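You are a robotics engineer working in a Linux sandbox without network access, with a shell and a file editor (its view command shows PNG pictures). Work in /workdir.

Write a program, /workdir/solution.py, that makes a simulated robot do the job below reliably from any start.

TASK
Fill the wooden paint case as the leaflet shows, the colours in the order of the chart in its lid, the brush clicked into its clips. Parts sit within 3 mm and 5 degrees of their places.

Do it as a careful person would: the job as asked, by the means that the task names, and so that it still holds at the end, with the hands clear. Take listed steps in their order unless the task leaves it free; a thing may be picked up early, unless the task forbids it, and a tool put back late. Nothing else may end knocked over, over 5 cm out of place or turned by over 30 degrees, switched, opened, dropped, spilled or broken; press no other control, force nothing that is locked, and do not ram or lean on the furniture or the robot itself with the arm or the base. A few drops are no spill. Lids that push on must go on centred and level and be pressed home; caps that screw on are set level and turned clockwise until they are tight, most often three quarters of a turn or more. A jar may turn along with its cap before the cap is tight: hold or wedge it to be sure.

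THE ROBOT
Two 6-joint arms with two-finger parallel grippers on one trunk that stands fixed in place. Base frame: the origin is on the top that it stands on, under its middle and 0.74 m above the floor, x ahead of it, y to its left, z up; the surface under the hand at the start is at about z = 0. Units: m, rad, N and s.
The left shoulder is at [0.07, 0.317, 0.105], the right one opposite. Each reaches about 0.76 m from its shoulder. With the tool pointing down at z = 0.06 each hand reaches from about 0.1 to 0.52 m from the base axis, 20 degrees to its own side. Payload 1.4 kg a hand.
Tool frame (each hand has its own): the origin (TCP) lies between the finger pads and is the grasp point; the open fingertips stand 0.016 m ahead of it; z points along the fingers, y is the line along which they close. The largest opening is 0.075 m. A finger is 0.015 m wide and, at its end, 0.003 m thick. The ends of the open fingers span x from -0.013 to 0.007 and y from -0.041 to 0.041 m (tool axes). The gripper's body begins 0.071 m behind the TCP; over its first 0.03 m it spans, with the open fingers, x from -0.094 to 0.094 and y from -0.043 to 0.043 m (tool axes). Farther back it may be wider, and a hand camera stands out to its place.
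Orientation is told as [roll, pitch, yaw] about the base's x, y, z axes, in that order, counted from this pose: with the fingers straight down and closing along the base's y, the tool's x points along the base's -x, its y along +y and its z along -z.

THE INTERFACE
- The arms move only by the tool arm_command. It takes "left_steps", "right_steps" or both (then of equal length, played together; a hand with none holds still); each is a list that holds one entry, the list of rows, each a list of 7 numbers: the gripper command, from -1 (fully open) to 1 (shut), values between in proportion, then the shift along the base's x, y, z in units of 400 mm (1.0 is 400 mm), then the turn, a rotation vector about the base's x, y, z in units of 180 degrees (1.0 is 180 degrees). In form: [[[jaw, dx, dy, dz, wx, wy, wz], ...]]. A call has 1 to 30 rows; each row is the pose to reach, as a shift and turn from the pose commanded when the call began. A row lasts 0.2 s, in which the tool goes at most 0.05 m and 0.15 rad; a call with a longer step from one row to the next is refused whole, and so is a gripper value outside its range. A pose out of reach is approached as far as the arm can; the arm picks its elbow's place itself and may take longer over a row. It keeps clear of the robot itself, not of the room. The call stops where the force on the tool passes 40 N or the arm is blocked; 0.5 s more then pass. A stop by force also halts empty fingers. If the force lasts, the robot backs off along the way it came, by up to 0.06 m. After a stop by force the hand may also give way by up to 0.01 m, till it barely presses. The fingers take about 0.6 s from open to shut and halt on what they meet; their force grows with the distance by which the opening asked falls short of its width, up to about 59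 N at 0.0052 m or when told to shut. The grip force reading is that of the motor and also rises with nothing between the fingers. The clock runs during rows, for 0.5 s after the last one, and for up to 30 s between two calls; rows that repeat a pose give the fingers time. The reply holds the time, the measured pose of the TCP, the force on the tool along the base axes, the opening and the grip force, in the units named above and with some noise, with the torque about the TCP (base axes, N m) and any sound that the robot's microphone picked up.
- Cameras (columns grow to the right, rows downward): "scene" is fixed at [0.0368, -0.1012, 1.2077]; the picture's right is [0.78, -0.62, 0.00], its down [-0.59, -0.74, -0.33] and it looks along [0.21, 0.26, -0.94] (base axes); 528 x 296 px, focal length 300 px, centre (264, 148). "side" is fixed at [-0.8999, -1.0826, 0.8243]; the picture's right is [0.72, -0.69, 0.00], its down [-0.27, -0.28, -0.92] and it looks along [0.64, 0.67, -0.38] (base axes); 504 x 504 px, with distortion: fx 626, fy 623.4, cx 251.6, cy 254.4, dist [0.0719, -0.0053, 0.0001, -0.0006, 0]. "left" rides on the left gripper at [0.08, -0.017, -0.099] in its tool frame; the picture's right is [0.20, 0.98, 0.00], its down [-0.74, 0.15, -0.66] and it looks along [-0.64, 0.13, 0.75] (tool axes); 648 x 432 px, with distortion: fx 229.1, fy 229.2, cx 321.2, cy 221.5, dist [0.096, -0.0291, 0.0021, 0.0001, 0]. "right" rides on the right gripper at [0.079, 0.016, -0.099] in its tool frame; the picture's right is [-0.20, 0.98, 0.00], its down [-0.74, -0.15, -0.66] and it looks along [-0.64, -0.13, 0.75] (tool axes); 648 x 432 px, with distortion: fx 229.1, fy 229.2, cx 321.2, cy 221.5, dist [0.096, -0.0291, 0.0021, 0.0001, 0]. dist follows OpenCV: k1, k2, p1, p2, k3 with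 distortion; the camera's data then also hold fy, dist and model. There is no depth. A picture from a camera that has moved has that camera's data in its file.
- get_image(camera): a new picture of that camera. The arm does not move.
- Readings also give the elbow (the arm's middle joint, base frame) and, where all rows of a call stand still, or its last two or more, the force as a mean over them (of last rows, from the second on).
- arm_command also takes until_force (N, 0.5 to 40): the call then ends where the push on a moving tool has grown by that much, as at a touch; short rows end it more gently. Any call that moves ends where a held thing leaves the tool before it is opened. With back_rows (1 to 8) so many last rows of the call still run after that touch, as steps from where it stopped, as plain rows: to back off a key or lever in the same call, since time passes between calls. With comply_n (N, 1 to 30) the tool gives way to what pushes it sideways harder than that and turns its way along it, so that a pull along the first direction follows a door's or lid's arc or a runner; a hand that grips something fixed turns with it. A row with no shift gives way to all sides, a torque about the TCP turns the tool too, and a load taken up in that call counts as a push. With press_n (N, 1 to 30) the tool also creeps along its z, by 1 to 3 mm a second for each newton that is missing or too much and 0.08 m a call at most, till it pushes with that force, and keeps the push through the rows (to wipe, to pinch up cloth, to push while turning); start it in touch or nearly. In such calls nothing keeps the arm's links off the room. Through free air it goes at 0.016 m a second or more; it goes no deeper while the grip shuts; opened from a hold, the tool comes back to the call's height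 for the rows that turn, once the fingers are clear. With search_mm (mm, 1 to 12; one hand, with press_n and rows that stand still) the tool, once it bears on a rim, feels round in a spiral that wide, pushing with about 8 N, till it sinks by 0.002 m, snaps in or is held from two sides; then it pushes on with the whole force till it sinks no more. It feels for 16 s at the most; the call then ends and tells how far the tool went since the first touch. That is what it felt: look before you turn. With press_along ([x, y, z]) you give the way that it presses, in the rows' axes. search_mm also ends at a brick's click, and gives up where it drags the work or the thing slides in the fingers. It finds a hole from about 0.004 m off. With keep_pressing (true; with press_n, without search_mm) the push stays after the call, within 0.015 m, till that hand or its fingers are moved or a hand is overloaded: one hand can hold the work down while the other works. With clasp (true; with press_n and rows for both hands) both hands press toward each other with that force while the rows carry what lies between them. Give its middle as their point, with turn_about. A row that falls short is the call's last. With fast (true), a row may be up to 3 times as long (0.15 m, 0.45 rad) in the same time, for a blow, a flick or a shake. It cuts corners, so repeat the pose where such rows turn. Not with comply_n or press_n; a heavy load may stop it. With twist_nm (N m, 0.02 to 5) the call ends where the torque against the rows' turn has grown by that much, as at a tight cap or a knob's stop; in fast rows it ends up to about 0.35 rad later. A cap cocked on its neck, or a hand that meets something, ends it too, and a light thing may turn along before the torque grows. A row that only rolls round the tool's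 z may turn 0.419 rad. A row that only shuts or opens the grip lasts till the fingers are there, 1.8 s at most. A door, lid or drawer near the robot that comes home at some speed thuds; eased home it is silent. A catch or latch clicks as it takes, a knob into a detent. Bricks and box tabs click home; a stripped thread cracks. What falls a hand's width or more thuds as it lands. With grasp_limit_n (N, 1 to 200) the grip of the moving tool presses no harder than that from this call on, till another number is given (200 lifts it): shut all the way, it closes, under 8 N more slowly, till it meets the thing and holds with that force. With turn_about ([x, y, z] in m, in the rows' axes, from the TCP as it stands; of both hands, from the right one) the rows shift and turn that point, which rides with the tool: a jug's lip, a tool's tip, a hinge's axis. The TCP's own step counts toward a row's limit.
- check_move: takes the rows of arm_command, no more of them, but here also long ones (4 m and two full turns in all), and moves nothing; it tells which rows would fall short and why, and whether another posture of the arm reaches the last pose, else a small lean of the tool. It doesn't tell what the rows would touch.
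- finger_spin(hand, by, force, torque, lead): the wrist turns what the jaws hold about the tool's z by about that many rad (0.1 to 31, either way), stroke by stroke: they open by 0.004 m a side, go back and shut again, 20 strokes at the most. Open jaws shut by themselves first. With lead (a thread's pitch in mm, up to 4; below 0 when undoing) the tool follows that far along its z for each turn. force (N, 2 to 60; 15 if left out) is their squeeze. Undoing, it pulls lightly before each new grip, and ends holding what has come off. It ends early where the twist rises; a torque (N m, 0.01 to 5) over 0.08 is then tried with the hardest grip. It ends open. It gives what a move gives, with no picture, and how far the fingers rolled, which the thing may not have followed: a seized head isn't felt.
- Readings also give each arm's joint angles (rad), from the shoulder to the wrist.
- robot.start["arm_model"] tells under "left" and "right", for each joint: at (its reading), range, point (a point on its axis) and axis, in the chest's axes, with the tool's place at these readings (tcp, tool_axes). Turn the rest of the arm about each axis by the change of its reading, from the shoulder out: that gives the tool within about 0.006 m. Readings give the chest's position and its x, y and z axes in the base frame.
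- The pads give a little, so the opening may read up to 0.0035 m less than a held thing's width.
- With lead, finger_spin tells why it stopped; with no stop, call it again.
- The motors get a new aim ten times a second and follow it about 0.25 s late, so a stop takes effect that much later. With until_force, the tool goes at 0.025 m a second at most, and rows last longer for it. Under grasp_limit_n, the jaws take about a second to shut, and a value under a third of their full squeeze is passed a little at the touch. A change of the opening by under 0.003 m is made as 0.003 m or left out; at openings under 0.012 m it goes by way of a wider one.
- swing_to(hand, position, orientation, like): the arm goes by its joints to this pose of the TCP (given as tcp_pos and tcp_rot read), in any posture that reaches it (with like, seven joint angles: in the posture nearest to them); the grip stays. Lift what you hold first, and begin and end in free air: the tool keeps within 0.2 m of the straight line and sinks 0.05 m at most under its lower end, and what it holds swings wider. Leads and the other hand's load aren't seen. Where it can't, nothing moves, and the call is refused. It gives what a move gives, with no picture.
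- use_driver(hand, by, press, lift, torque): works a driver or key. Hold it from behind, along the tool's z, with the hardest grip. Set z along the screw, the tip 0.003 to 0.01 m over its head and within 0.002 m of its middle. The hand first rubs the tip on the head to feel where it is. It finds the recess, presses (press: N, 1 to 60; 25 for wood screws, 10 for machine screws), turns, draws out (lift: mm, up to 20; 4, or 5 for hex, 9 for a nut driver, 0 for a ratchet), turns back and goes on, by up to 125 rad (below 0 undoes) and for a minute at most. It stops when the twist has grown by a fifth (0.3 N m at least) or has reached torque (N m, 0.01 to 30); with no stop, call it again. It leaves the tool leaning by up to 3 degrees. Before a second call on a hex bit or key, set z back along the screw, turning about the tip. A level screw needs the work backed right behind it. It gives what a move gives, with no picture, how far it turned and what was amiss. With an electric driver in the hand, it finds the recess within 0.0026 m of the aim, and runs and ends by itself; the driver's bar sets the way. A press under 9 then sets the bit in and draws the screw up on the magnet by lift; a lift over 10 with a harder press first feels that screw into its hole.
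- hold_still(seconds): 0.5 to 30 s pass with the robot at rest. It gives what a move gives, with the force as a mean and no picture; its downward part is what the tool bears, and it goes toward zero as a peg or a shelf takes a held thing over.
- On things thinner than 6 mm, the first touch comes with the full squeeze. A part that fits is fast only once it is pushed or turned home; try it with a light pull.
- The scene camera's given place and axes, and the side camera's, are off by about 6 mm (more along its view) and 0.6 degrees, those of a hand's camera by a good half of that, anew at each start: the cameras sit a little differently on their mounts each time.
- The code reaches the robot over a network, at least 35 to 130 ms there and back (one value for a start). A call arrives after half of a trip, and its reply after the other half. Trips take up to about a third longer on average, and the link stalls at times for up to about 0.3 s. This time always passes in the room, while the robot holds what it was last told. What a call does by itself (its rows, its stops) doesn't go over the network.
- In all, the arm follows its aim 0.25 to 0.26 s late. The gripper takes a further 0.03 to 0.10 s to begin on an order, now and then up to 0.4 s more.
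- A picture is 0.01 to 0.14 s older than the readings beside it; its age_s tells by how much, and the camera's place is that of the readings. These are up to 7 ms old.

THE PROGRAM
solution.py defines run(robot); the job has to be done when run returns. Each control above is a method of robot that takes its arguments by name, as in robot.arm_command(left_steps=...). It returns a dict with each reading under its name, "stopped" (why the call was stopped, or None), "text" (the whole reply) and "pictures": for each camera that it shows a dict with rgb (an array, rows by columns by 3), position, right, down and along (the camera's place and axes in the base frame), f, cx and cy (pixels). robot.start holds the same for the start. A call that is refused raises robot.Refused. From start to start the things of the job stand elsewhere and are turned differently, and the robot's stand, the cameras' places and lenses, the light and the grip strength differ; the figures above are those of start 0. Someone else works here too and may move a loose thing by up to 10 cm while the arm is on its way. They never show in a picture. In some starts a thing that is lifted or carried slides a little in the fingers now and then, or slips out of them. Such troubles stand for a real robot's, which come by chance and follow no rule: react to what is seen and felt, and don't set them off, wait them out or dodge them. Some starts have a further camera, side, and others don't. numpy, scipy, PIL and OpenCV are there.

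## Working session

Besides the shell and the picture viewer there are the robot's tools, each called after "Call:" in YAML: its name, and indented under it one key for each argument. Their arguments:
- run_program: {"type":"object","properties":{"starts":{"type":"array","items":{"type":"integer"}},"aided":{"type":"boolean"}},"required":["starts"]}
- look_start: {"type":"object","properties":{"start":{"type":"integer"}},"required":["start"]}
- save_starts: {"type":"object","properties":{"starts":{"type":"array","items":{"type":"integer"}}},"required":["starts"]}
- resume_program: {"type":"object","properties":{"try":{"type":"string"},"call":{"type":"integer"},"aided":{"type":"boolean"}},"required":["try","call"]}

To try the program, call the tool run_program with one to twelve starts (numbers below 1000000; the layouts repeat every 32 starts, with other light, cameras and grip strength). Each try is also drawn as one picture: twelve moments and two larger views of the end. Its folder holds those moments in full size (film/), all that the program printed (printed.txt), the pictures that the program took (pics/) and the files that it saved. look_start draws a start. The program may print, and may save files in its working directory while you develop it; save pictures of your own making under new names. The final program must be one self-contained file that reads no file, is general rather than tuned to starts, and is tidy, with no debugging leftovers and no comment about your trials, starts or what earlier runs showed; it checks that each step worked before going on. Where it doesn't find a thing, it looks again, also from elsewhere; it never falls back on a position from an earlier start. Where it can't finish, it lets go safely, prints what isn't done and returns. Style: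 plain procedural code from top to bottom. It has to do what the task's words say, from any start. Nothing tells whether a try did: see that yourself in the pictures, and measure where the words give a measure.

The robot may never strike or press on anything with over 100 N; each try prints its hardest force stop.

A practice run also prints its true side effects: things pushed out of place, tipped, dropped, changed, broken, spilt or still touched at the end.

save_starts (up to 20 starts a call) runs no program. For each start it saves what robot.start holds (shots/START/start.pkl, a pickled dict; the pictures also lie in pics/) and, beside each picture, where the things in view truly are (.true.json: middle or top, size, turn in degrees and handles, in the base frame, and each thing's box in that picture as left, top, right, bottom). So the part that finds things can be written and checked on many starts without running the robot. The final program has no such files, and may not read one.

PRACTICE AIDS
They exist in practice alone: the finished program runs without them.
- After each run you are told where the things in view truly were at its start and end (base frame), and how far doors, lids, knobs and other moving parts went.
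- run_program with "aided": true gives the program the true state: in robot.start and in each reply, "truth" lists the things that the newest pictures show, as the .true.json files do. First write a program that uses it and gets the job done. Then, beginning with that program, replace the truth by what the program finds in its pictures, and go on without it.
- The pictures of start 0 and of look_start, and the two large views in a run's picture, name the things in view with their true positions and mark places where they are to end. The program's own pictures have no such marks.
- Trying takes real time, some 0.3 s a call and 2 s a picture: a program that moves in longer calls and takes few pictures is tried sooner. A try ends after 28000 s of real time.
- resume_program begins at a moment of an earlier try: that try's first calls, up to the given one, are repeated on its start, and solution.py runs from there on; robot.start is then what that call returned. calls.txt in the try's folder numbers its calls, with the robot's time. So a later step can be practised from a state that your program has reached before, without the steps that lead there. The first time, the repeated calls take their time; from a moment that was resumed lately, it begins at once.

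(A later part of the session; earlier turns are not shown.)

Call:
resume_program:
  try: "012_start19"
  call: 52
  aided: true

```text
start 19: the program ran to its end; ended at 336 s after 116 calls; force stops 0; side effects: pc orange is still touched; picture: runs/014_start19/film.png
truly, at the start (base frame, m): wooden paint case middle [0.534, 0.04, 0.013], turned -87.0 degrees; white pan insert middle [0.52, -0.289, 0.016], turned -68.0 degrees; yellow paint pan middle [0.295, 0.265, 0.008], turned -92.0 degrees; orange paint pan middle [0.369, -0.241, 0.008], turned 0.0 degrees; red paint pan middle [0.27, -0.247, 0.008], turned -149.0 degrees; pink paint pan middle [0.285, 0.044, 0.008], turned -71.0 degrees; purple paint pan middle [0.313, -0.093, 0.008], turned -110.0 degrees; blue paint pan middle [0.399, 0.063, 0.008], turned 104.0 degrees; teal paint pan middle [0.131, 0.051, 0.008], turned 88.0 degrees; green paint pan middle [0.187, -0.052, 0.008], turned -33.0 degrees; gold paint pan middle [0.182, 0.513, 0.008], turned -27.0 degrees; beige paint pan middle [0.289, 0.415, 0.008], turned 5.0 degrees; brown paint pan middle [0.377, -0.069, 0.008], turned -140.0 degrees; grey paint pan middle [0.369, 0.46, 0.008], turned 162.0 degrees; black paint pan middle [0.331, 0.168, 0.008], turned -73.0 degrees; white paint pan middle [0.239, 0.15, 0.008], turned -178.0 degrees
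truly, at the end (base frame, m): wooden paint case middle [0.534, 0.042, 0.013], turned -87.0 degrees; white pan insert middle [0.533, 0.074, 0.023], turned -87.0 degrees; yellow paint pan middle [0.264, -0.149, 0.008], turned -152.0 degrees; orange paint pan middle [0.56, 0.133, 0.072], turned 93.0 degrees; red paint pan middle [0.27, -0.247, 0.008], turned -149.0 degrees; pink paint pan middle [0.285, 0.044, 0.008], turned -71.0 degrees; purple paint pan middle [0.313, -0.093, 0.008], turned -110.0 degrees; blue paint pan middle [0.399, 0.063, 0.008], turned 104.0 degrees; teal paint pan middle [0.131, 0.051, 0.008], turned 88.0 degrees; green paint pan middle [0.187, -0.052, 0.008], turned -33.0 degrees; gold paint pan middle [0.182, 0.513, 0.008], turned -27.0 degrees; beige paint pan middle [0.289, 0.415, 0.008], turned 5.0 degrees; brown paint pan middle [0.377, -0.069, 0.008], turned -140.0 degrees; grey paint pan middle [0.369, 0.46, 0.008], turned 162.0 degrees; black paint pan middle [0.331, 0.168, 0.008], turned -73.0 degrees; white paint pan middle [0.239, 0.15, 0.008], turned -178.0 degrees
```

```bash
cd /workdir; cut -c1-330 runs/014_start19/log.txt | awk '!/!!/ || n++<3'; grep -i -o "sound[^']*" runs/014_start19/log.txt | sort | uniq -c
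```

```text
'taken' ['stopped', 'text', 'clock', 'left_tcp_pos', 'left_tcp_rot', 'left_contact_force', 'left_ft_torque', 'left_grip_width', 'left_grip_force', 'left_joint angles', 'left_elbow', 'right_tcp_pos', 'right_tcp_rot', 'right_contact_force', 'right_ft_torque', 'right_grip_width', 'right_grip_force', 'right_joint angles', 'right_elb
insert call 0 ('right', 2.5, 'w', 16, 'lean', 40, '') 0.1s
   !! 1 None ["right joints allow a turn about the tool's z of: [2.443, -1.571]"]
   c2 loc insert (0.99, 0.84) [-0.3 0.1 -0.3 0.1 -0.0 0.1] 
   c4 loc insert (0.93, 0.84) [0.2 -0.2 0.0 -0.0 0.0 -0.0] 
   !! 8 None ["right joints allow a turn about the tool's z of: [1.396, -2.618]"]
   c9 load [0.93, 0.93]  [-0.5 -0.0 -0.4 0.1 -0.0 0.1] w15.9 F [0.9 2.0 -0.9]
   c9 loc case (0.95, 0.34) [-0.9 -0.3 0.3 0.1 -0.0 -0.1] rel [5.3 -3.2 28.9 -1.2 -1.4 0.0]
   c15 load [0.94, 0.94]  [-0.5 0.0 -0.4 0.1 -0.1 0.2] w15.9 F [0.3 -0.3 -2.0]
   c15 loc case (0.9, 0.34) [1.0 0.7 -0.1 -0.1 0.0 -0.2] rel [1.8 -1.0 25.1 -0.0 -1.1 0.0]
   c21 load [0.93, 0.93]  [-0.5 0.0 -0.4 0.1 -0.0 0.2] w15.9 F [-1.1 -1.5 -1.3]
   c21 loc case (0.92, 0.36) [0.1 -0.3 -0.4 -0.0 -0.0 0.0] rel [1.6 -1.5 21.8 -0.5 -0.9 0.0]
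   c23 load [0.93, 0.93]  [-0.5 0.0 -0.3 0.1 -0.0 0.2] w15.9 F [0.0 1.3 -1.3]
   c23 loc case (0.88, 0.35) [-0.4 -0.0 0.3 0.1 0.0 0.0] rel [2.7 -0.5 23.0 -0.2 -1.2 0.1]
   c26 load [0.88, 0.89]  [-0.4 0.0 -0.6 0.1 -0.1 0.2] w15.9 F [0.2 0.5 -0.6]
   c26 loc case (0.81, 0.53) [-0.6 -0.5 -0.2 -0.1 0.1 -0.0] rel [0.3 0.1 0.1 0.1 -0.0 0.0]
   c26 IN insert [0.3 0.1 0.1] ok
   c30 loc case (0.96, 0.58) [0.5 -0.1 -0.0 -0.1 -0.1 -0.1] 
   c30 seat insert True 0.99/0.72 [0.1 0.4 -0.2 0.3 0.0] 0.98/0.72 [0.1 0.4 -0.2 0.3 0.0] TRUE [-0.8 -0.3 1.0]
CALL 30
brush call 30 ('left', 0.8, 'w', 8, 'lean', 8, '') 0.3s
   !! 31 None ["right joints allow a turn about the tool's z of: [1.92, -2.269]"]
   c35 loc brush (0.96, 0.59) [-1.9 -0.3 -0.7 0.0 -0.1 0.2] 
   c37 loc brush (0.93, 0.6) [-0.4 0.0 -1.1 0.0 -0.1 -0.2] 
   c44 load [1.0, 1.0]  [0.0 0.3 -1.1 -0.1 1.2 0.2] w6.8 F [0.5 0.1 0.7]
   c44 loc insert (0.96, 0.71) [-0.1 1.1 -0.2 0.1 0.1 -0.1] rel [0.2 1.5 37.2 0.0 -0.9 0.3]
   c50 load [0.96, 1.0]  [-0.9 0.8 -0.3 -0.4 -1.4 -0.0] w6.8 F [-0.2 0.8 0.3]
   c50 loc insert (0.96, 0.72) [-0.6 0.3 -0.0 0.0 -0.0 0.1] rel [-2.2 2.0 9.8 -0.0 2.7 -0.5]
   c53 load [1.0, 1.0]  [-0.8 0.6 0.0 -0.2 -0.0 0.6] w6.8 F [-0.2 0.6 -0.6]
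   c53 loc insert (0.92, 0.71) [0.2 -0.2 -0.3 -0.0 -0.0 -0.0] rel [-0.0 0.9 11.6 0.0 -1.3 0.0]
   press [0, 0, -3] F [0.8 -0.6 0.4] z -0.5
   c55 load [None, None]  [-0.8 0.6 0.0 -0.2 -0.0 0.6] w6.8 F [0.8 -0.6 0.4]
   c55 loc insert (0.87, 0.7) [1.1 -2.3 -0.0 -0.2 -0.0 -0.1] rel [0.6 -1.3 -0.7 0.3 -0.3 -0.4]
   press [0, 0, -8] F [0.2 1.5 3.1] z -3.0
   c57 load [None, None]  [-0.8 0.6 0.0 -0.2 -0.0 0.6] w6.8 F [0.2 1.5 3.1]
   c57 loc insert (0.87, 0.7) [-0.1 -1.3 -1.7 -0.3 0.0 -0.1] rel [0.7 -1.3 -1.3 0.5 -0.4 -0.2]
   press [0, 0, -12] F [1.1 -0.4 8.3] z -4.3
   c59 load [None, None]  [-0.8 0.6 0.0 -0.2 -0.0 0.6] w6.8 F [1.1 -0.4 8.3]
   c59 loc insert (0.87, 0.7) [-0.3 -1.3 -1.3 -0.4 0.1 -0.0] rel [0.7 -1.3 -1.4 0.4 -0.2 -0.3]
   press [0, 0, -16] F [4.3 -1.5 12.6] z -4.9
   c61 load [None, None]  [-0.8 0.6 0.0 -0.2 -0.0 0.6] w6.8 F [4.3 -1.5 12.6]
   c61 loc insert (0.87, 0.7) [0.2 -0.6 -0.8 -0.2 0.0 -0.0] rel [0.7 -1.3 -1.4 0.5 -0.3 -0.2]
   press [0, 0, -20] F [1.9 -0.3 14.2] z -6.4
   c63 load [None, None]  [-0.8 0.6 0.0 -0.2 -0.0 0.6] w6.8 F [1.9 -0.3 14.2]
   c63 loc insert (0.86, 0.69) [-0.3 -0.1 -1.5 -0.2 0.0 -0.0] rel [0.7 -1.3 -1.4 0.5 -0.3 -0.2]
   press [0, 0, -24] F [1.7 -1.6 18.5] z -9.7
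   c65 load [None, None]  [-0.8 0.6 0.0 -0.2 -0.0 0.6] w6.8 F [1.7 -1.6 18.5]
   c65 loc insert (0.86, 0.69) [-0.7 -1.7 -2.9 -0.4 0.2 -0.0] rel [0.7 -1.3 -1.6 0.6 -0.3 -0.2]
   press [0, 0, -28] F [1.7 -0.3 21.6] z -10.9
   c67 load [None, None]  [-0.8 0.6 0.0 -0.2 -0.0 0.6] w6.8 F [1.7 -0.3 21.6]
   c67 loc insert (0.86, 0.7) [-0.1 -0.8 -1.4 -0.1 0.0 -0.0] rel [0.7 -1.4 -1.7 0.5 -0.3 -0.3]
   press [0, 0, -32] F [2.8 -1.4 23.8] z -15.2
   c69 load [None, None]  [-0.8 0.6 0.0 -0.2 -0.0 0.6] w6.8 F [2.8 -1.4 23.8]
   c69 loc insert (0.87, 0.69) [0.4 -0.4 -2.2 -0.3 0.1 -0.0] rel [0.7 -1.8 -3.6 0.4 -0.3 -0.2]
   press [0, 0, -1] F [1.1 0.1 -0.8] z -3.0
   c71 load [0.87, 1.0] SLID [-4.9 1.5 1.6 -1.7 -11.5 2.4] w6.8 F [1.1 0.1 -0.8]
   c71 loc insert (0.41, 0.65) FAILED rel [-5.7 -9.2 9.0 -3.9 10.7 -4.7]
   c72 load [1.0, 1.0]  [-0.2 0.1 0.5 -0.1 -0.6 0.1] w6.8 F [1.1 0.1 -0.8]
   c72 loc insert (0.25, 0.65) FAILED rel [-6.2 -9.5 8.7 4.0 10.9 -5.7]
   c72 IN brush [11.3 8.7 11.1] MISSED
   c76 load [1.0, 1.0]  [0.5 -0.3 -0.8 0.2 1.9 0.0] w6.8 F [1.8 -0.9 0.5]
   c76 loc insert (0.26, 0.69) FAILED rel [1.6 0.7 37.7 0.0 -2.0 1.2]
PRINT 76 the insert is out of sight
   c78 load [0.9, 0.9]  [0.3 -0.4 -1.0 0.2 1.5 -0.2] w6.8 F [1.3 0.5 -0.6]
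   c84 loc brush (0.92, 0.64) [1.3 0.9 -3.0 -0.0 -0.0 1.4] 
yellow call 84 ('left', 2.5, 'w', 24, 'lean', 24, '') 0.1s
   c86 loc yellow (1.0, 1.0) [-0.0 0.6 0.8 0.9 -0.2 0.0] 
   c88 loc yellow (1.0, 1.0) [0.3 0.5 0.5 -0.0 -0.1 0.2] 
   c93 load [0.95, 0.95]  [-0.3 -0.3 0.2 0.3 -0.3 -0.1] w23.1 F [-1.2 -0.7 -0.2]
   c93 loc insert (0.32, 0.52) FAILED rel [-1.1 2.9 36.1 8.0 -0.4 -0.1]
PRINT 93 the insert is out of sight
   c96 load [1.0, 1.0]  [-0.1 0.0 -0.0 0.0 -0.4 0.1] w23.1 F [0.5 -0.3 -0.2]
   c102 loc yellow (1.0, 1.0) [-0.5 -0.2 0.9 0.7 -0.1 0.1] 
orange call 102 ('left', 4.0, 'w', 24, 'lean', 40, '') 0.1s
   c104 loc orange (1.0, 1.0) [0.3 0.8 0.1 0.2 -0.1 0.1] 
   c107 loc orange (1.0, 1.0) [0.6 0.5 1.0 -0.0 -0.2 0.4] 
   c115 load [1.0, 0.86]  [1.0 -0.2 0.6 -0.1 0.3 -0.1] w23.1 F [1.4 -0.3 -0.2]
   c115 loc insert (0.2, 0.61) FAILED rel [0.5 -4.2 30.8 -9.0 0.2 0.1]
PRINT 115 the insert is out of sight
SLIDE 116 [-70.0 -10.0 0.0 -0.0 0.0 -0.0] ['leaflet', 'brush']
CRASH Traceback (most recent call last):
  File "solution.py", line 1873, in run
    slide_case(T['case'].pose@shift(-.07,-.01,0))
    ~~~~~~~~~~^^^^^^^^^^^^^^^^^^^^^^^^^^^^^^^^^^^
  File "solution.py", line 1795, in <lambda>
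    f=globals()[name];globals()[name]=lambda *a,**k:g(f,*a,**k)
                                                    ~^^^^^^^^^^
  File "solution.py", line 1839, in _
    c=world.things['case'];say('SLIDE',CALLS[0],f1(mmdeg(inv(c.pose)@goal)),[t.name for t in in_the_way(goal)]);f(goal);say('   slid',f1(mmdeg(inv(goal)@c.pose)))
                                                                                                                ~^^^^^^
  File "solution.py", line 1627, in slide_case
    put_aside(thing)
    ~~~~~~~~~^^^^^^^
  File "solution.py", line 1575, in put_aside
    raise Trouble(f'the {thing.name} cannot be gripped')
<run_path>.Trouble: the leaflet cannot be gripped
```

```bash
cd /workdir && ls && wc -l src/*.py && cat mk.sh
```

```text
a2.py
base.py
cal1.py
cal2.py
coldata.pkl
d19.py
dbg.py
e1.py
e2.py
e3.py
ed.py
f1.py
f2.py
fake.py
kin.py
lib.py
m2.py
m3.py
m4.py
meas.py
mk.sh
mont.py
mv.py
p0.py
p1.py
p2.py
p3.py
p4.py
p5.py
pics
q0.py
q1.py
runs
shots
solution.py
src
start0
t1.py
t2.py
t3.py
t4.py
t5.py
v
vis0.py
  158 src/a_geom.py
  110 src/b_shapes.py
   49 src/c_grips.py
  166 src/d_move.py
  102 src/e_view.py
  278 src/f_fit.py
  134 src/g_find.py
  223 src/h_survey.py
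  136 src/i_plan.py
  286 src/j_handle.py
  116 src/z_run.py
 1758 total
#!/bin/bash
cd /workdir; cat src/[a-z]_*.py > lib.py; cat lib.py "$@" > solution.py; python3 -m pyflakes solution.py 2>/dev/null | head
```

```bash
cd /workdir && cat src/a_geom.py src/b_shapes.py src/c_grips.py
```

```text
"""Fill the paint case: insert, pans in the chart's order, dippers, eraser, brush.

The arms read their own pose only roughly, so the program first looks over the table
with both hand cameras and calibrates the arms on what it sees. Each part is then
picked up, lined up over its place by sight, lowered, let go and checked.
Lengths are in metres, except in the tables marked as millimetres.
"""
from types import SimpleNamespace as Bag

import cv2
import numpy as np
from scipy.optimize import linear_sum_assignment
from scipy.sparse.csgraph import dijkstra
from scipy.spatial.transform import Rotation

MM = 1e-3
DEG = np.pi / 180
RANDOM = np.random.default_rng(0)


# ---------------------------------------------------------------- poses (4 x 4, also in stacks)

def motion(d):
    """Pose from a shift and a rotation vector."""
    d = np.asarray(d, float)
    T = np.zeros(d.shape[:-1] + (4, 4))
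    T[..., :3, :3] = Rotation.from_rotvec(d[..., 3:].reshape(-1, 3)).as_matrix().reshape(d.shape[:-1] + (3, 3))
    T[..., :3, 3] = d[..., :3]
    T[..., 3, 3] = 1
    return T


def twist(T):
    """Shift and rotation vector of a pose."""
    turn = Rotation.from_matrix(T[..., :3, :3].reshape(-1, 3, 3)).as_rotvec()
    return np.concatenate([T[..., :3, 3], turn.reshape(T.shape[:-2] + (3,))], -1)


def shift(x, y, z):
    T = np.zeros(np.broadcast(x, y, z).shape + (4, 4)) + np.eye(4)
    T[..., 0, 3], T[..., 1, 3], T[..., 2, 3] = x, y, z
    return T


def spin(axis, angle):
    T = np.zeros(np.shape(angle) + (4, 4)) + np.eye(4)
    i, j = (axis + 1) % 3, (axis + 2) % 3
    T[..., i, i] = T[..., j, j] = np.cos(angle)
    T[..., j, i] = np.sin(angle)
    T[..., i, j] = -T[..., j, i]
    return T


def flat(x, y, yaw, z=0.):
    return shift(x, y, z) @ spin(2, yaw)


def heading(T):
    return np.arctan2(T[..., 1, 0], T[..., 0, 0])


def inv(T):
    return np.linalg.inv(T)


def apply(T, points):
    return np.asarray(points, float) @ np.swapaxes(T[..., :3, :3], -1, -2) + T[..., None, :3, 3]


def norm(v):
    return np.linalg.norm(v, axis=-1)


def grid(*axes):
    return np.stack(np.meshgrid(*axes, indexing='ij'), -1).reshape(-1, len(axes))


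# ---------------------------------------------------------------- the arms

DOWN = spin(1, np.pi)
FLANGE = shift(-.044, 0, -.1663) @ DOWN
JOINTS = [(shift(0, 0, .105), 2, 1), (shift(.02, 0, 0), 1, 1), (shift(0, 0, .264) @ spin(1, -np.pi / 2), 1, 1),
          (shift(.245, 0, .06) @ spin(1, -np.pi / 2), 1, 1), (shift(0, 0, -.074), 0, -1), (np.eye(4), 2, -1)]
LOWER = np.array([-2.5, -1.45, .5, -1.5, -1.3, -2.03])
UPPER = np.array([2.5, 2., 3., 1.52, 1.3, 2.03])
MASSES = [(1, [0, 0, .132], 1.3), (2, [.1225, 0, .03], .9), (3, [0, 0, 0], .4), (5, [0, 0, -.056], .9)]
STIFFNESS = np.array([80, 80, 80, 10, 10, 10])
FRICTION = np.array([.1, .28, .2, .15, .2, .1]) * DEG
FULL_OPEN = .075


def links(base, q):
    """Frames of the six links and of the tool."""
    frames = [base]
    for k, (offset, axis, sign) in enumerate(JOINTS):
        frames.append(frames[-1] @ offset @ spin(axis, sign * q[..., k]))
    return frames[1:] + [frames[-1] @ FLANGE]


def joints_for(base, tool):
    """Joint angles that give a tool pose; out of reach, the elbow comes out past its limit."""
    wrist = inv(base @ JOINTS[0][0]) @ tool @ inv(FLANGE)
    yaw = np.arctan2(wrist[..., 1, 3], wrist[..., 0, 3])
    M = spin(2, -yaw) @ wrist
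    pitch = np.arctan2(M[..., 0, 2], M[..., 2, 2])
    x, z = M[..., 0, 3] + .074 * np.sin(pitch) - .02, M[..., 2, 3] + .074 * np.cos(pitch)
    upper, fore = .264, np.hypot(.245, .06)
    bend = np.arccos(np.clip((x * x + z * z - upper ** 2 - fore ** 2) / (2 * upper * fore), -1, 1))
    shoulder = np.arctan2(x, z) - np.arctan2(fore * np.sin(bend), upper + fore * np.cos(bend))
    elbow = bend + np.arctan2(.06, .245)
    return np.stack([yaw, shoulder, elbow, pitch + np.pi - shoulder - elbow,
                     np.arcsin(np.clip(M[..., 1, 2], -1, 1)), -np.arctan2(M[..., 1, 0], M[..., 1, 1])], -1)


def gravity(q):
    """Torque of the arm's own weight about each joint."""
    frames = links(np.eye(4), q)
    torque = np.zeros(q.shape)
    for link, centre, mass in MASSES:
        c = apply(frames[link], [centre])[..., 0, :]
        for k in range(link + 1):
            _, axis, sign = JOINTS[k]
            torque[..., k] -= 9.81 * mass * sign * np.cross(frames[k][..., :3, axis], c - frames[k][..., :3, 3])[..., 2]
    return torque


def give(q, force):
    """How far the soft joints have to be commanded on for the finger pads to push with this force."""
    frames = links(np.eye(4), q)
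    pads = apply(frames[-1], [[0, 0, .012]])[0]
    return np.array([sign * np.cross(pads - frame[:3, 3], force) @ frame[:3, axis]
                     for frame, (_, axis, sign) in zip(frames, JOINTS)]) / STIFFNESS


# An arm's calibration: joint offsets, joint flex, joint play, place of the base, place of the camera.
CALIBRATION_SPREAD = np.r_[[.03] * 6, [.006] * 6, [.002] * 6, .001, .001, .003, .02, .02, 1e-4, [.004] * 3, [.005] * 3]


def joint_errors(cal, torque, way):
    """By how much the joints truly stand off their readings; way is the base joint's last direction."""
    side = np.tanh(torque / .05)
    side[..., 0] = way
    return cal[..., :6] + cal[..., 6:12] * torque + cal[..., 12:18] * side


def true_base(arm):
    return arm.base @ motion(arm.cal[18:24])


def true_tool(arm, q):
    return links(true_base(arm), q + joint_errors(arm.cal, gravity(q), arm.way))[-1]


def readings_for(arm, tool):
    """Joint readings at which the tool truly has this pose."""
    q = joints_for(true_base(arm), tool)
    return q - joint_errors(arm.cal, gravity(q - arm.cal[:6]), arm.way)


# ---------------------------------------------------------------- shapes for keeping clear (mm)

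def block(x, y, z, rounding=0, pose=np.eye(4)):
    """A box given by its three ranges, with its upright edges rounded."""
    span = np.array([x, y, z]) * MM
    return pose @ shift(*span.mean(1)), np.ptp(span, axis=1) / 2, rounding * MM


LID = shift(0, 76 * MM, 28 * MM) @ spin(0, -15 * DEG)
SHEET = spin(1, 30 * DEG)
BLOCKS = {
    'case': [block((-148, 148), (-76, -70), (0, 26)), block((-148, 148), (70, 78), (0, 28)),
             block((-148, -142), (-76, 76), (0, 26)), block((142, 148), (-76, 76), (0, 26)),
             block((78, 148), (-76, 76), (0, 20)), block((-148, 148), (-76, 76), (0, 6.5)),
             block((-148, 148), (20, 24), (0, 153), pose=LID),
             block((-148, 148), (0, 24), (0, 6), pose=LID), block((-148, 148), (0, 24), (146, 153), pose=LID),
             block((-148, -142), (0, 24), (0, 153), pose=LID), block((142, 148), (0, 24), (0, 153), pose=LID)],
    'insert': [block((-109.4, 109.4), (-69.4, 69.4), (0, 10)),
               block((-38, -22), (-7.5, 7.5), (10, 31)), block((22, 38), (-7.5, 7.5), (10, 31))],
    'pan': [block((-12, 12), (-18, 18), (0, 16))],
    'dipper': [block((-20, 20), (-20, 20), (0, 34), 20)],
    'eraser': [block((-20, 20), (-7, 7), (0, 26))],
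    'brush': [block((-85, 85), (-4, 4), (-4, 4))],
    'rest': [block((-38, 38), (-15, 15), (0, 6)), block((-37, -26), (-15, 15), (0, 16)),
             block((26, 37), (-15, 15), (0, 16))],
    'leaflet': [block((-3, 60), (-215, 215), (0, 340), pose=SHEET), block((50, 200), (-215, 215), (0, 90)),
                block((100, 200), (-215, 215), (0, 180))],
    'stand': [block((-55, 55), (-55, 55), (0, 60), 55), block((-35, 35), (-35, 35), (0, 900), 35),
              block((15, 105), (195, 405), (0, 12)), block((15, 105), (-405, -195), (0, 12)),
              block((15, 105), (255, 345), (0, 140), 45), block((15, 105), (-345, -255), (0, 140), 45)],
}

FINGER = np.array([[x, y, -h, .3 + .035 * (h + 16)]
                   for h in (-16, -12, -8, -4, 0, 6, 12, 20, 29, 38, 46, 52, 62)
                   for x in np.linspace(np.interp(h, [-16, 0, 20, 37, 46, 52], [-5, -17, -32, -47, -62, -96]),
                                        np.interp(h, [-16, 20, 55], [7.3, 8, 11]), 4)
                   for y in (0, np.interp(h, [-16, 12, 38, 50], [2.6, 7, 17.4, 21]))]) * MM
PALM = np.array([[x, y, -77, 10] for x in (-87, -67, -47, -26, -5) for y in (-36, -12, 12, 36)]
                + [[-78, y, -98, 20] for y in (-12, 12)] + [[-44, 0, -h, 34] for h in (108, 130, 152, 174, 196)]) * MM
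CAMERA_BALLS = np.array([[86, -17, -107, 18]] + [[x, -x / 5, x / 9 - 119, 10] for x in range(-6, 75, 13)]) * MM
LINK_BALLS = {1: np.array([[0, 0, z, 52] for z in (125, 170, 215, 264)]) * MM,
              2: np.array([[x, 0, 60, 46] for x in (40, 80, 120, 160, 200, 245)]) * MM,
              3: np.array([[0, 0, -74, 40], [62, 0, -74, 43], [55, 0, -25, 38]]) * MM}


def finger_points(width):
    finger = FINGER + np.multiply.outer(width, [[0, .5, 0, 0]])
    return np.concatenate([finger * [1, -1, 1, 1], finger], -2)


def surface_points(kind):
    points = []
    for pose, half, rounding in BLOCKS[kind]:
        p = grid(*[np.linspace(-h, h, 2 + int(h / .011)) for h in half])
        if rounding:
            p[:, :2] *= np.minimum(1, rounding / (norm(p[:, :2]) + 1e-9))[:, None]
        points.append(apply(pose, p))
    return np.vstack(points)


def placed(kind, pose):
    return [(pose @ T, half, rounding) for T, half, rounding in BLOCKS[kind]]


def distances(balls, blocks, horizon=.03):
    """Least distance of each set of balls (x, y, z, radius) from the blocks, up to a horizon."""
    every = balls.reshape(-1, 4)
    x, y, z, radius = np.ascontiguousarray(every.T)
    least = np.full(len(every), horizon)
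    for pose, half, rounding in blocks:
        extent = np.abs(pose[:3, :3]) @ half + horizon
        near = np.flatnonzero(np.abs(x - pose[0, 3]) - radius < extent[0])
        near = near[(np.abs(y[near] - pose[1, 3]) - radius[near] < extent[1])
                    & (z[near] - pose[2, 3] - radius[near] < extent[2])]
        d = np.abs((every[near, :3] - pose[:3, 3]) @ pose[:3, :3]) - half + [rounding, rounding, 0]
        side = np.hypot(np.maximum(d[:, 0], 0), np.maximum(d[:, 1], 0)) + np.minimum(d[:, :2].max(1), 0) - rounding
        gap = np.hypot(np.maximum(side, 0), np.maximum(d[:, 2], 0)) + np.minimum(np.maximum(side, d[:, 2]), 0)
        least[near] = np.minimum(least[near], gap - radius[near])
    return least.reshape(balls.shape[:-1]).min(-1)


def arm_balls(arm, q, width, load=None):
    """Balls that cover the links, the hand, and the fingers with the points of their load."""
    frames = links(true_base(arm), q + joint_errors(arm.cal, gravity(q), arm.way))

    def carried(frame, balls):
        centres = apply(frame, balls[..., :3])
        return np.concatenate([centres, np.broadcast_to(balls[..., 3:], centres.shape[:-1] + (1,))], -1)

    hand = np.vstack([PALM, CAMERA_BALLS * [1, arm.side, 1, 1]])
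    tips = carried(frames[-1], finger_points(width))
    if load is not None:
        tips = np.concatenate([tips, carried(frames[-1], np.c_[load, np.zeros(len(load))])], -2)
    return np.concatenate([carried(frames[k], b) for k, b in LINK_BALLS.items()], -2), carried(frames[-1], hand), tips


def clearance(arm, q, width, blocks, load=None, floor=0.):
    """Room that is left at each posture; negative if it collides or passes a joint limit."""
    room = np.full(q.shape[:-1], -1.)
    valid = ((q >= LOWER) & (q <= UPPER)).all(-1)
    if valid.any():
        body, hand, tips = arm_balls(arm, q[valid], np.broadcast_to(width, room.shape)[valid], load)
        balls = np.concatenate([body, hand, tips], -2)
        upper_arm, outer = body[:, :4, None], np.concatenate([hand, tips[:, ::5]], -2)[:, None]
        own = norm(upper_arm[..., :3] - outer[..., :3]) - upper_arm[..., 3] - outer[..., 3] + .012
        room[valid] = np.minimum.reduce([distances(balls, blocks), own.min((1, 2)),
                                         (balls[:, 4:, 2] - balls[:, 4:, 3]).min(-1) - floor])
    return room



# ---------------------------------------------------------------- ways to hold the parts

TIP = np.array([[7, 0, 16], [-5, 0, 16], [-17, 0, 0]]) * MM
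LEANS = np.array([0, 8, -8, 16, -16, 24, -24, 32, -32, 40, -40, 48, -48]) * DEG
GRIP = np.dtype([('pose', float, (4, 4)), ('width', float), ('cost', float)])


def grips_at(x, lowest, width, yaws, cost=0.):
    """Grips round the point x on a part's axis, leaning about the closing line (mm)."""
    grips = []
    for yaw, lean in grid(np.array(yaws) * DEG, LEANS):
        T = spin(2, yaw) @ spin(1, lean) @ DOWN
        pad = apply(T, [[0, 0, 12 * MM]])[0]
        pose = shift(x * MM - pad[0], -pad[1], lowest * MM - apply(T, TIP)[:, 2].min()) @ T
        grips.append((pose, width * MM, cost + (lean / (30 * DEG)) ** 2))
    return grips


def rough_grips(kind):
    """Grips from any side that hold a part just well enough to set it down elsewhere."""
    _, half, rounding = BLOCKS[kind][0]
    yaw, lean, roll = grid(np.arange(0, 1 if rounding else 180, 15), np.arange(-48, 61, 12), np.arange(-24, 25, 6)).T * DEG
    T = spin(2, yaw) @ spin(0, roll) @ spin(1, lean) @ DOWN
    s, c = np.abs(np.sin(yaw)) + 1e-9, np.abs(np.cos(yaw)) + 1e-9
    width = 2 * np.min([half[0] * s + half[1] * c, (half[0] + .012 * c) / s, (half[1] + .012 * s) / c], 0)
    width = width * np.cos(roll) + .008 * np.abs(np.sin(roll))
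    rise = (width + .008) / 2 * np.abs(np.sin(roll))
    height = np.maximum(.001 + rise, 2 * half[2] - .012 - rise)
    pad = apply(T, [[0, 0, .012]])[:, 0]
    grips = np.zeros(len(T), GRIP)
    grips['pose'] = shift(-pad[:, 0], -pad[:, 1], height - apply(T, TIP)[..., 2].min(1)) @ T
    grips['width'], grips['cost'] = width, (lean / .5) ** 2 + (roll / .15) ** 2 + 6 * s * c
    return grips[height + rise < 2 * half[2] - .004]


GRIPS = {kind: np.array(grips, GRIP) for kind, grips in {
    'pan': grips_at(0, 8.5, 36, [0]) + grips_at(0, 9.2, 24, [90], .7),
    'insert': grips_at(30, 14, 15, (0, 180), .7) + grips_at(30, 14, 16, (90, 270)),
    'dipper': grips_at(0, 20, 40, [0]),
    'eraser': grips_at(0, 16, 14, [0]) + grips_at(0, 16, 40, [90], .3),
    'brush': grips_at(0, -7, 8, (0, 180)),
}.items()}
# The turns that leave a part looking the same, and how hard it is held (N).
HALF_TURNS = spin(2, np.array([0, np.pi]))
TURNS = {'pan': HALF_TURNS, 'insert': HALF_TURNS, 'eraser': HALF_TURNS,
         'dipper': spin(2, np.arange(0, 360, 15) * DEG), 'brush': spin(0, LEANS[:11])}
SQUEEZE = {'pan': 20, 'insert': 35, 'dipper': 15, 'eraser': 15, 'brush': 40}
```

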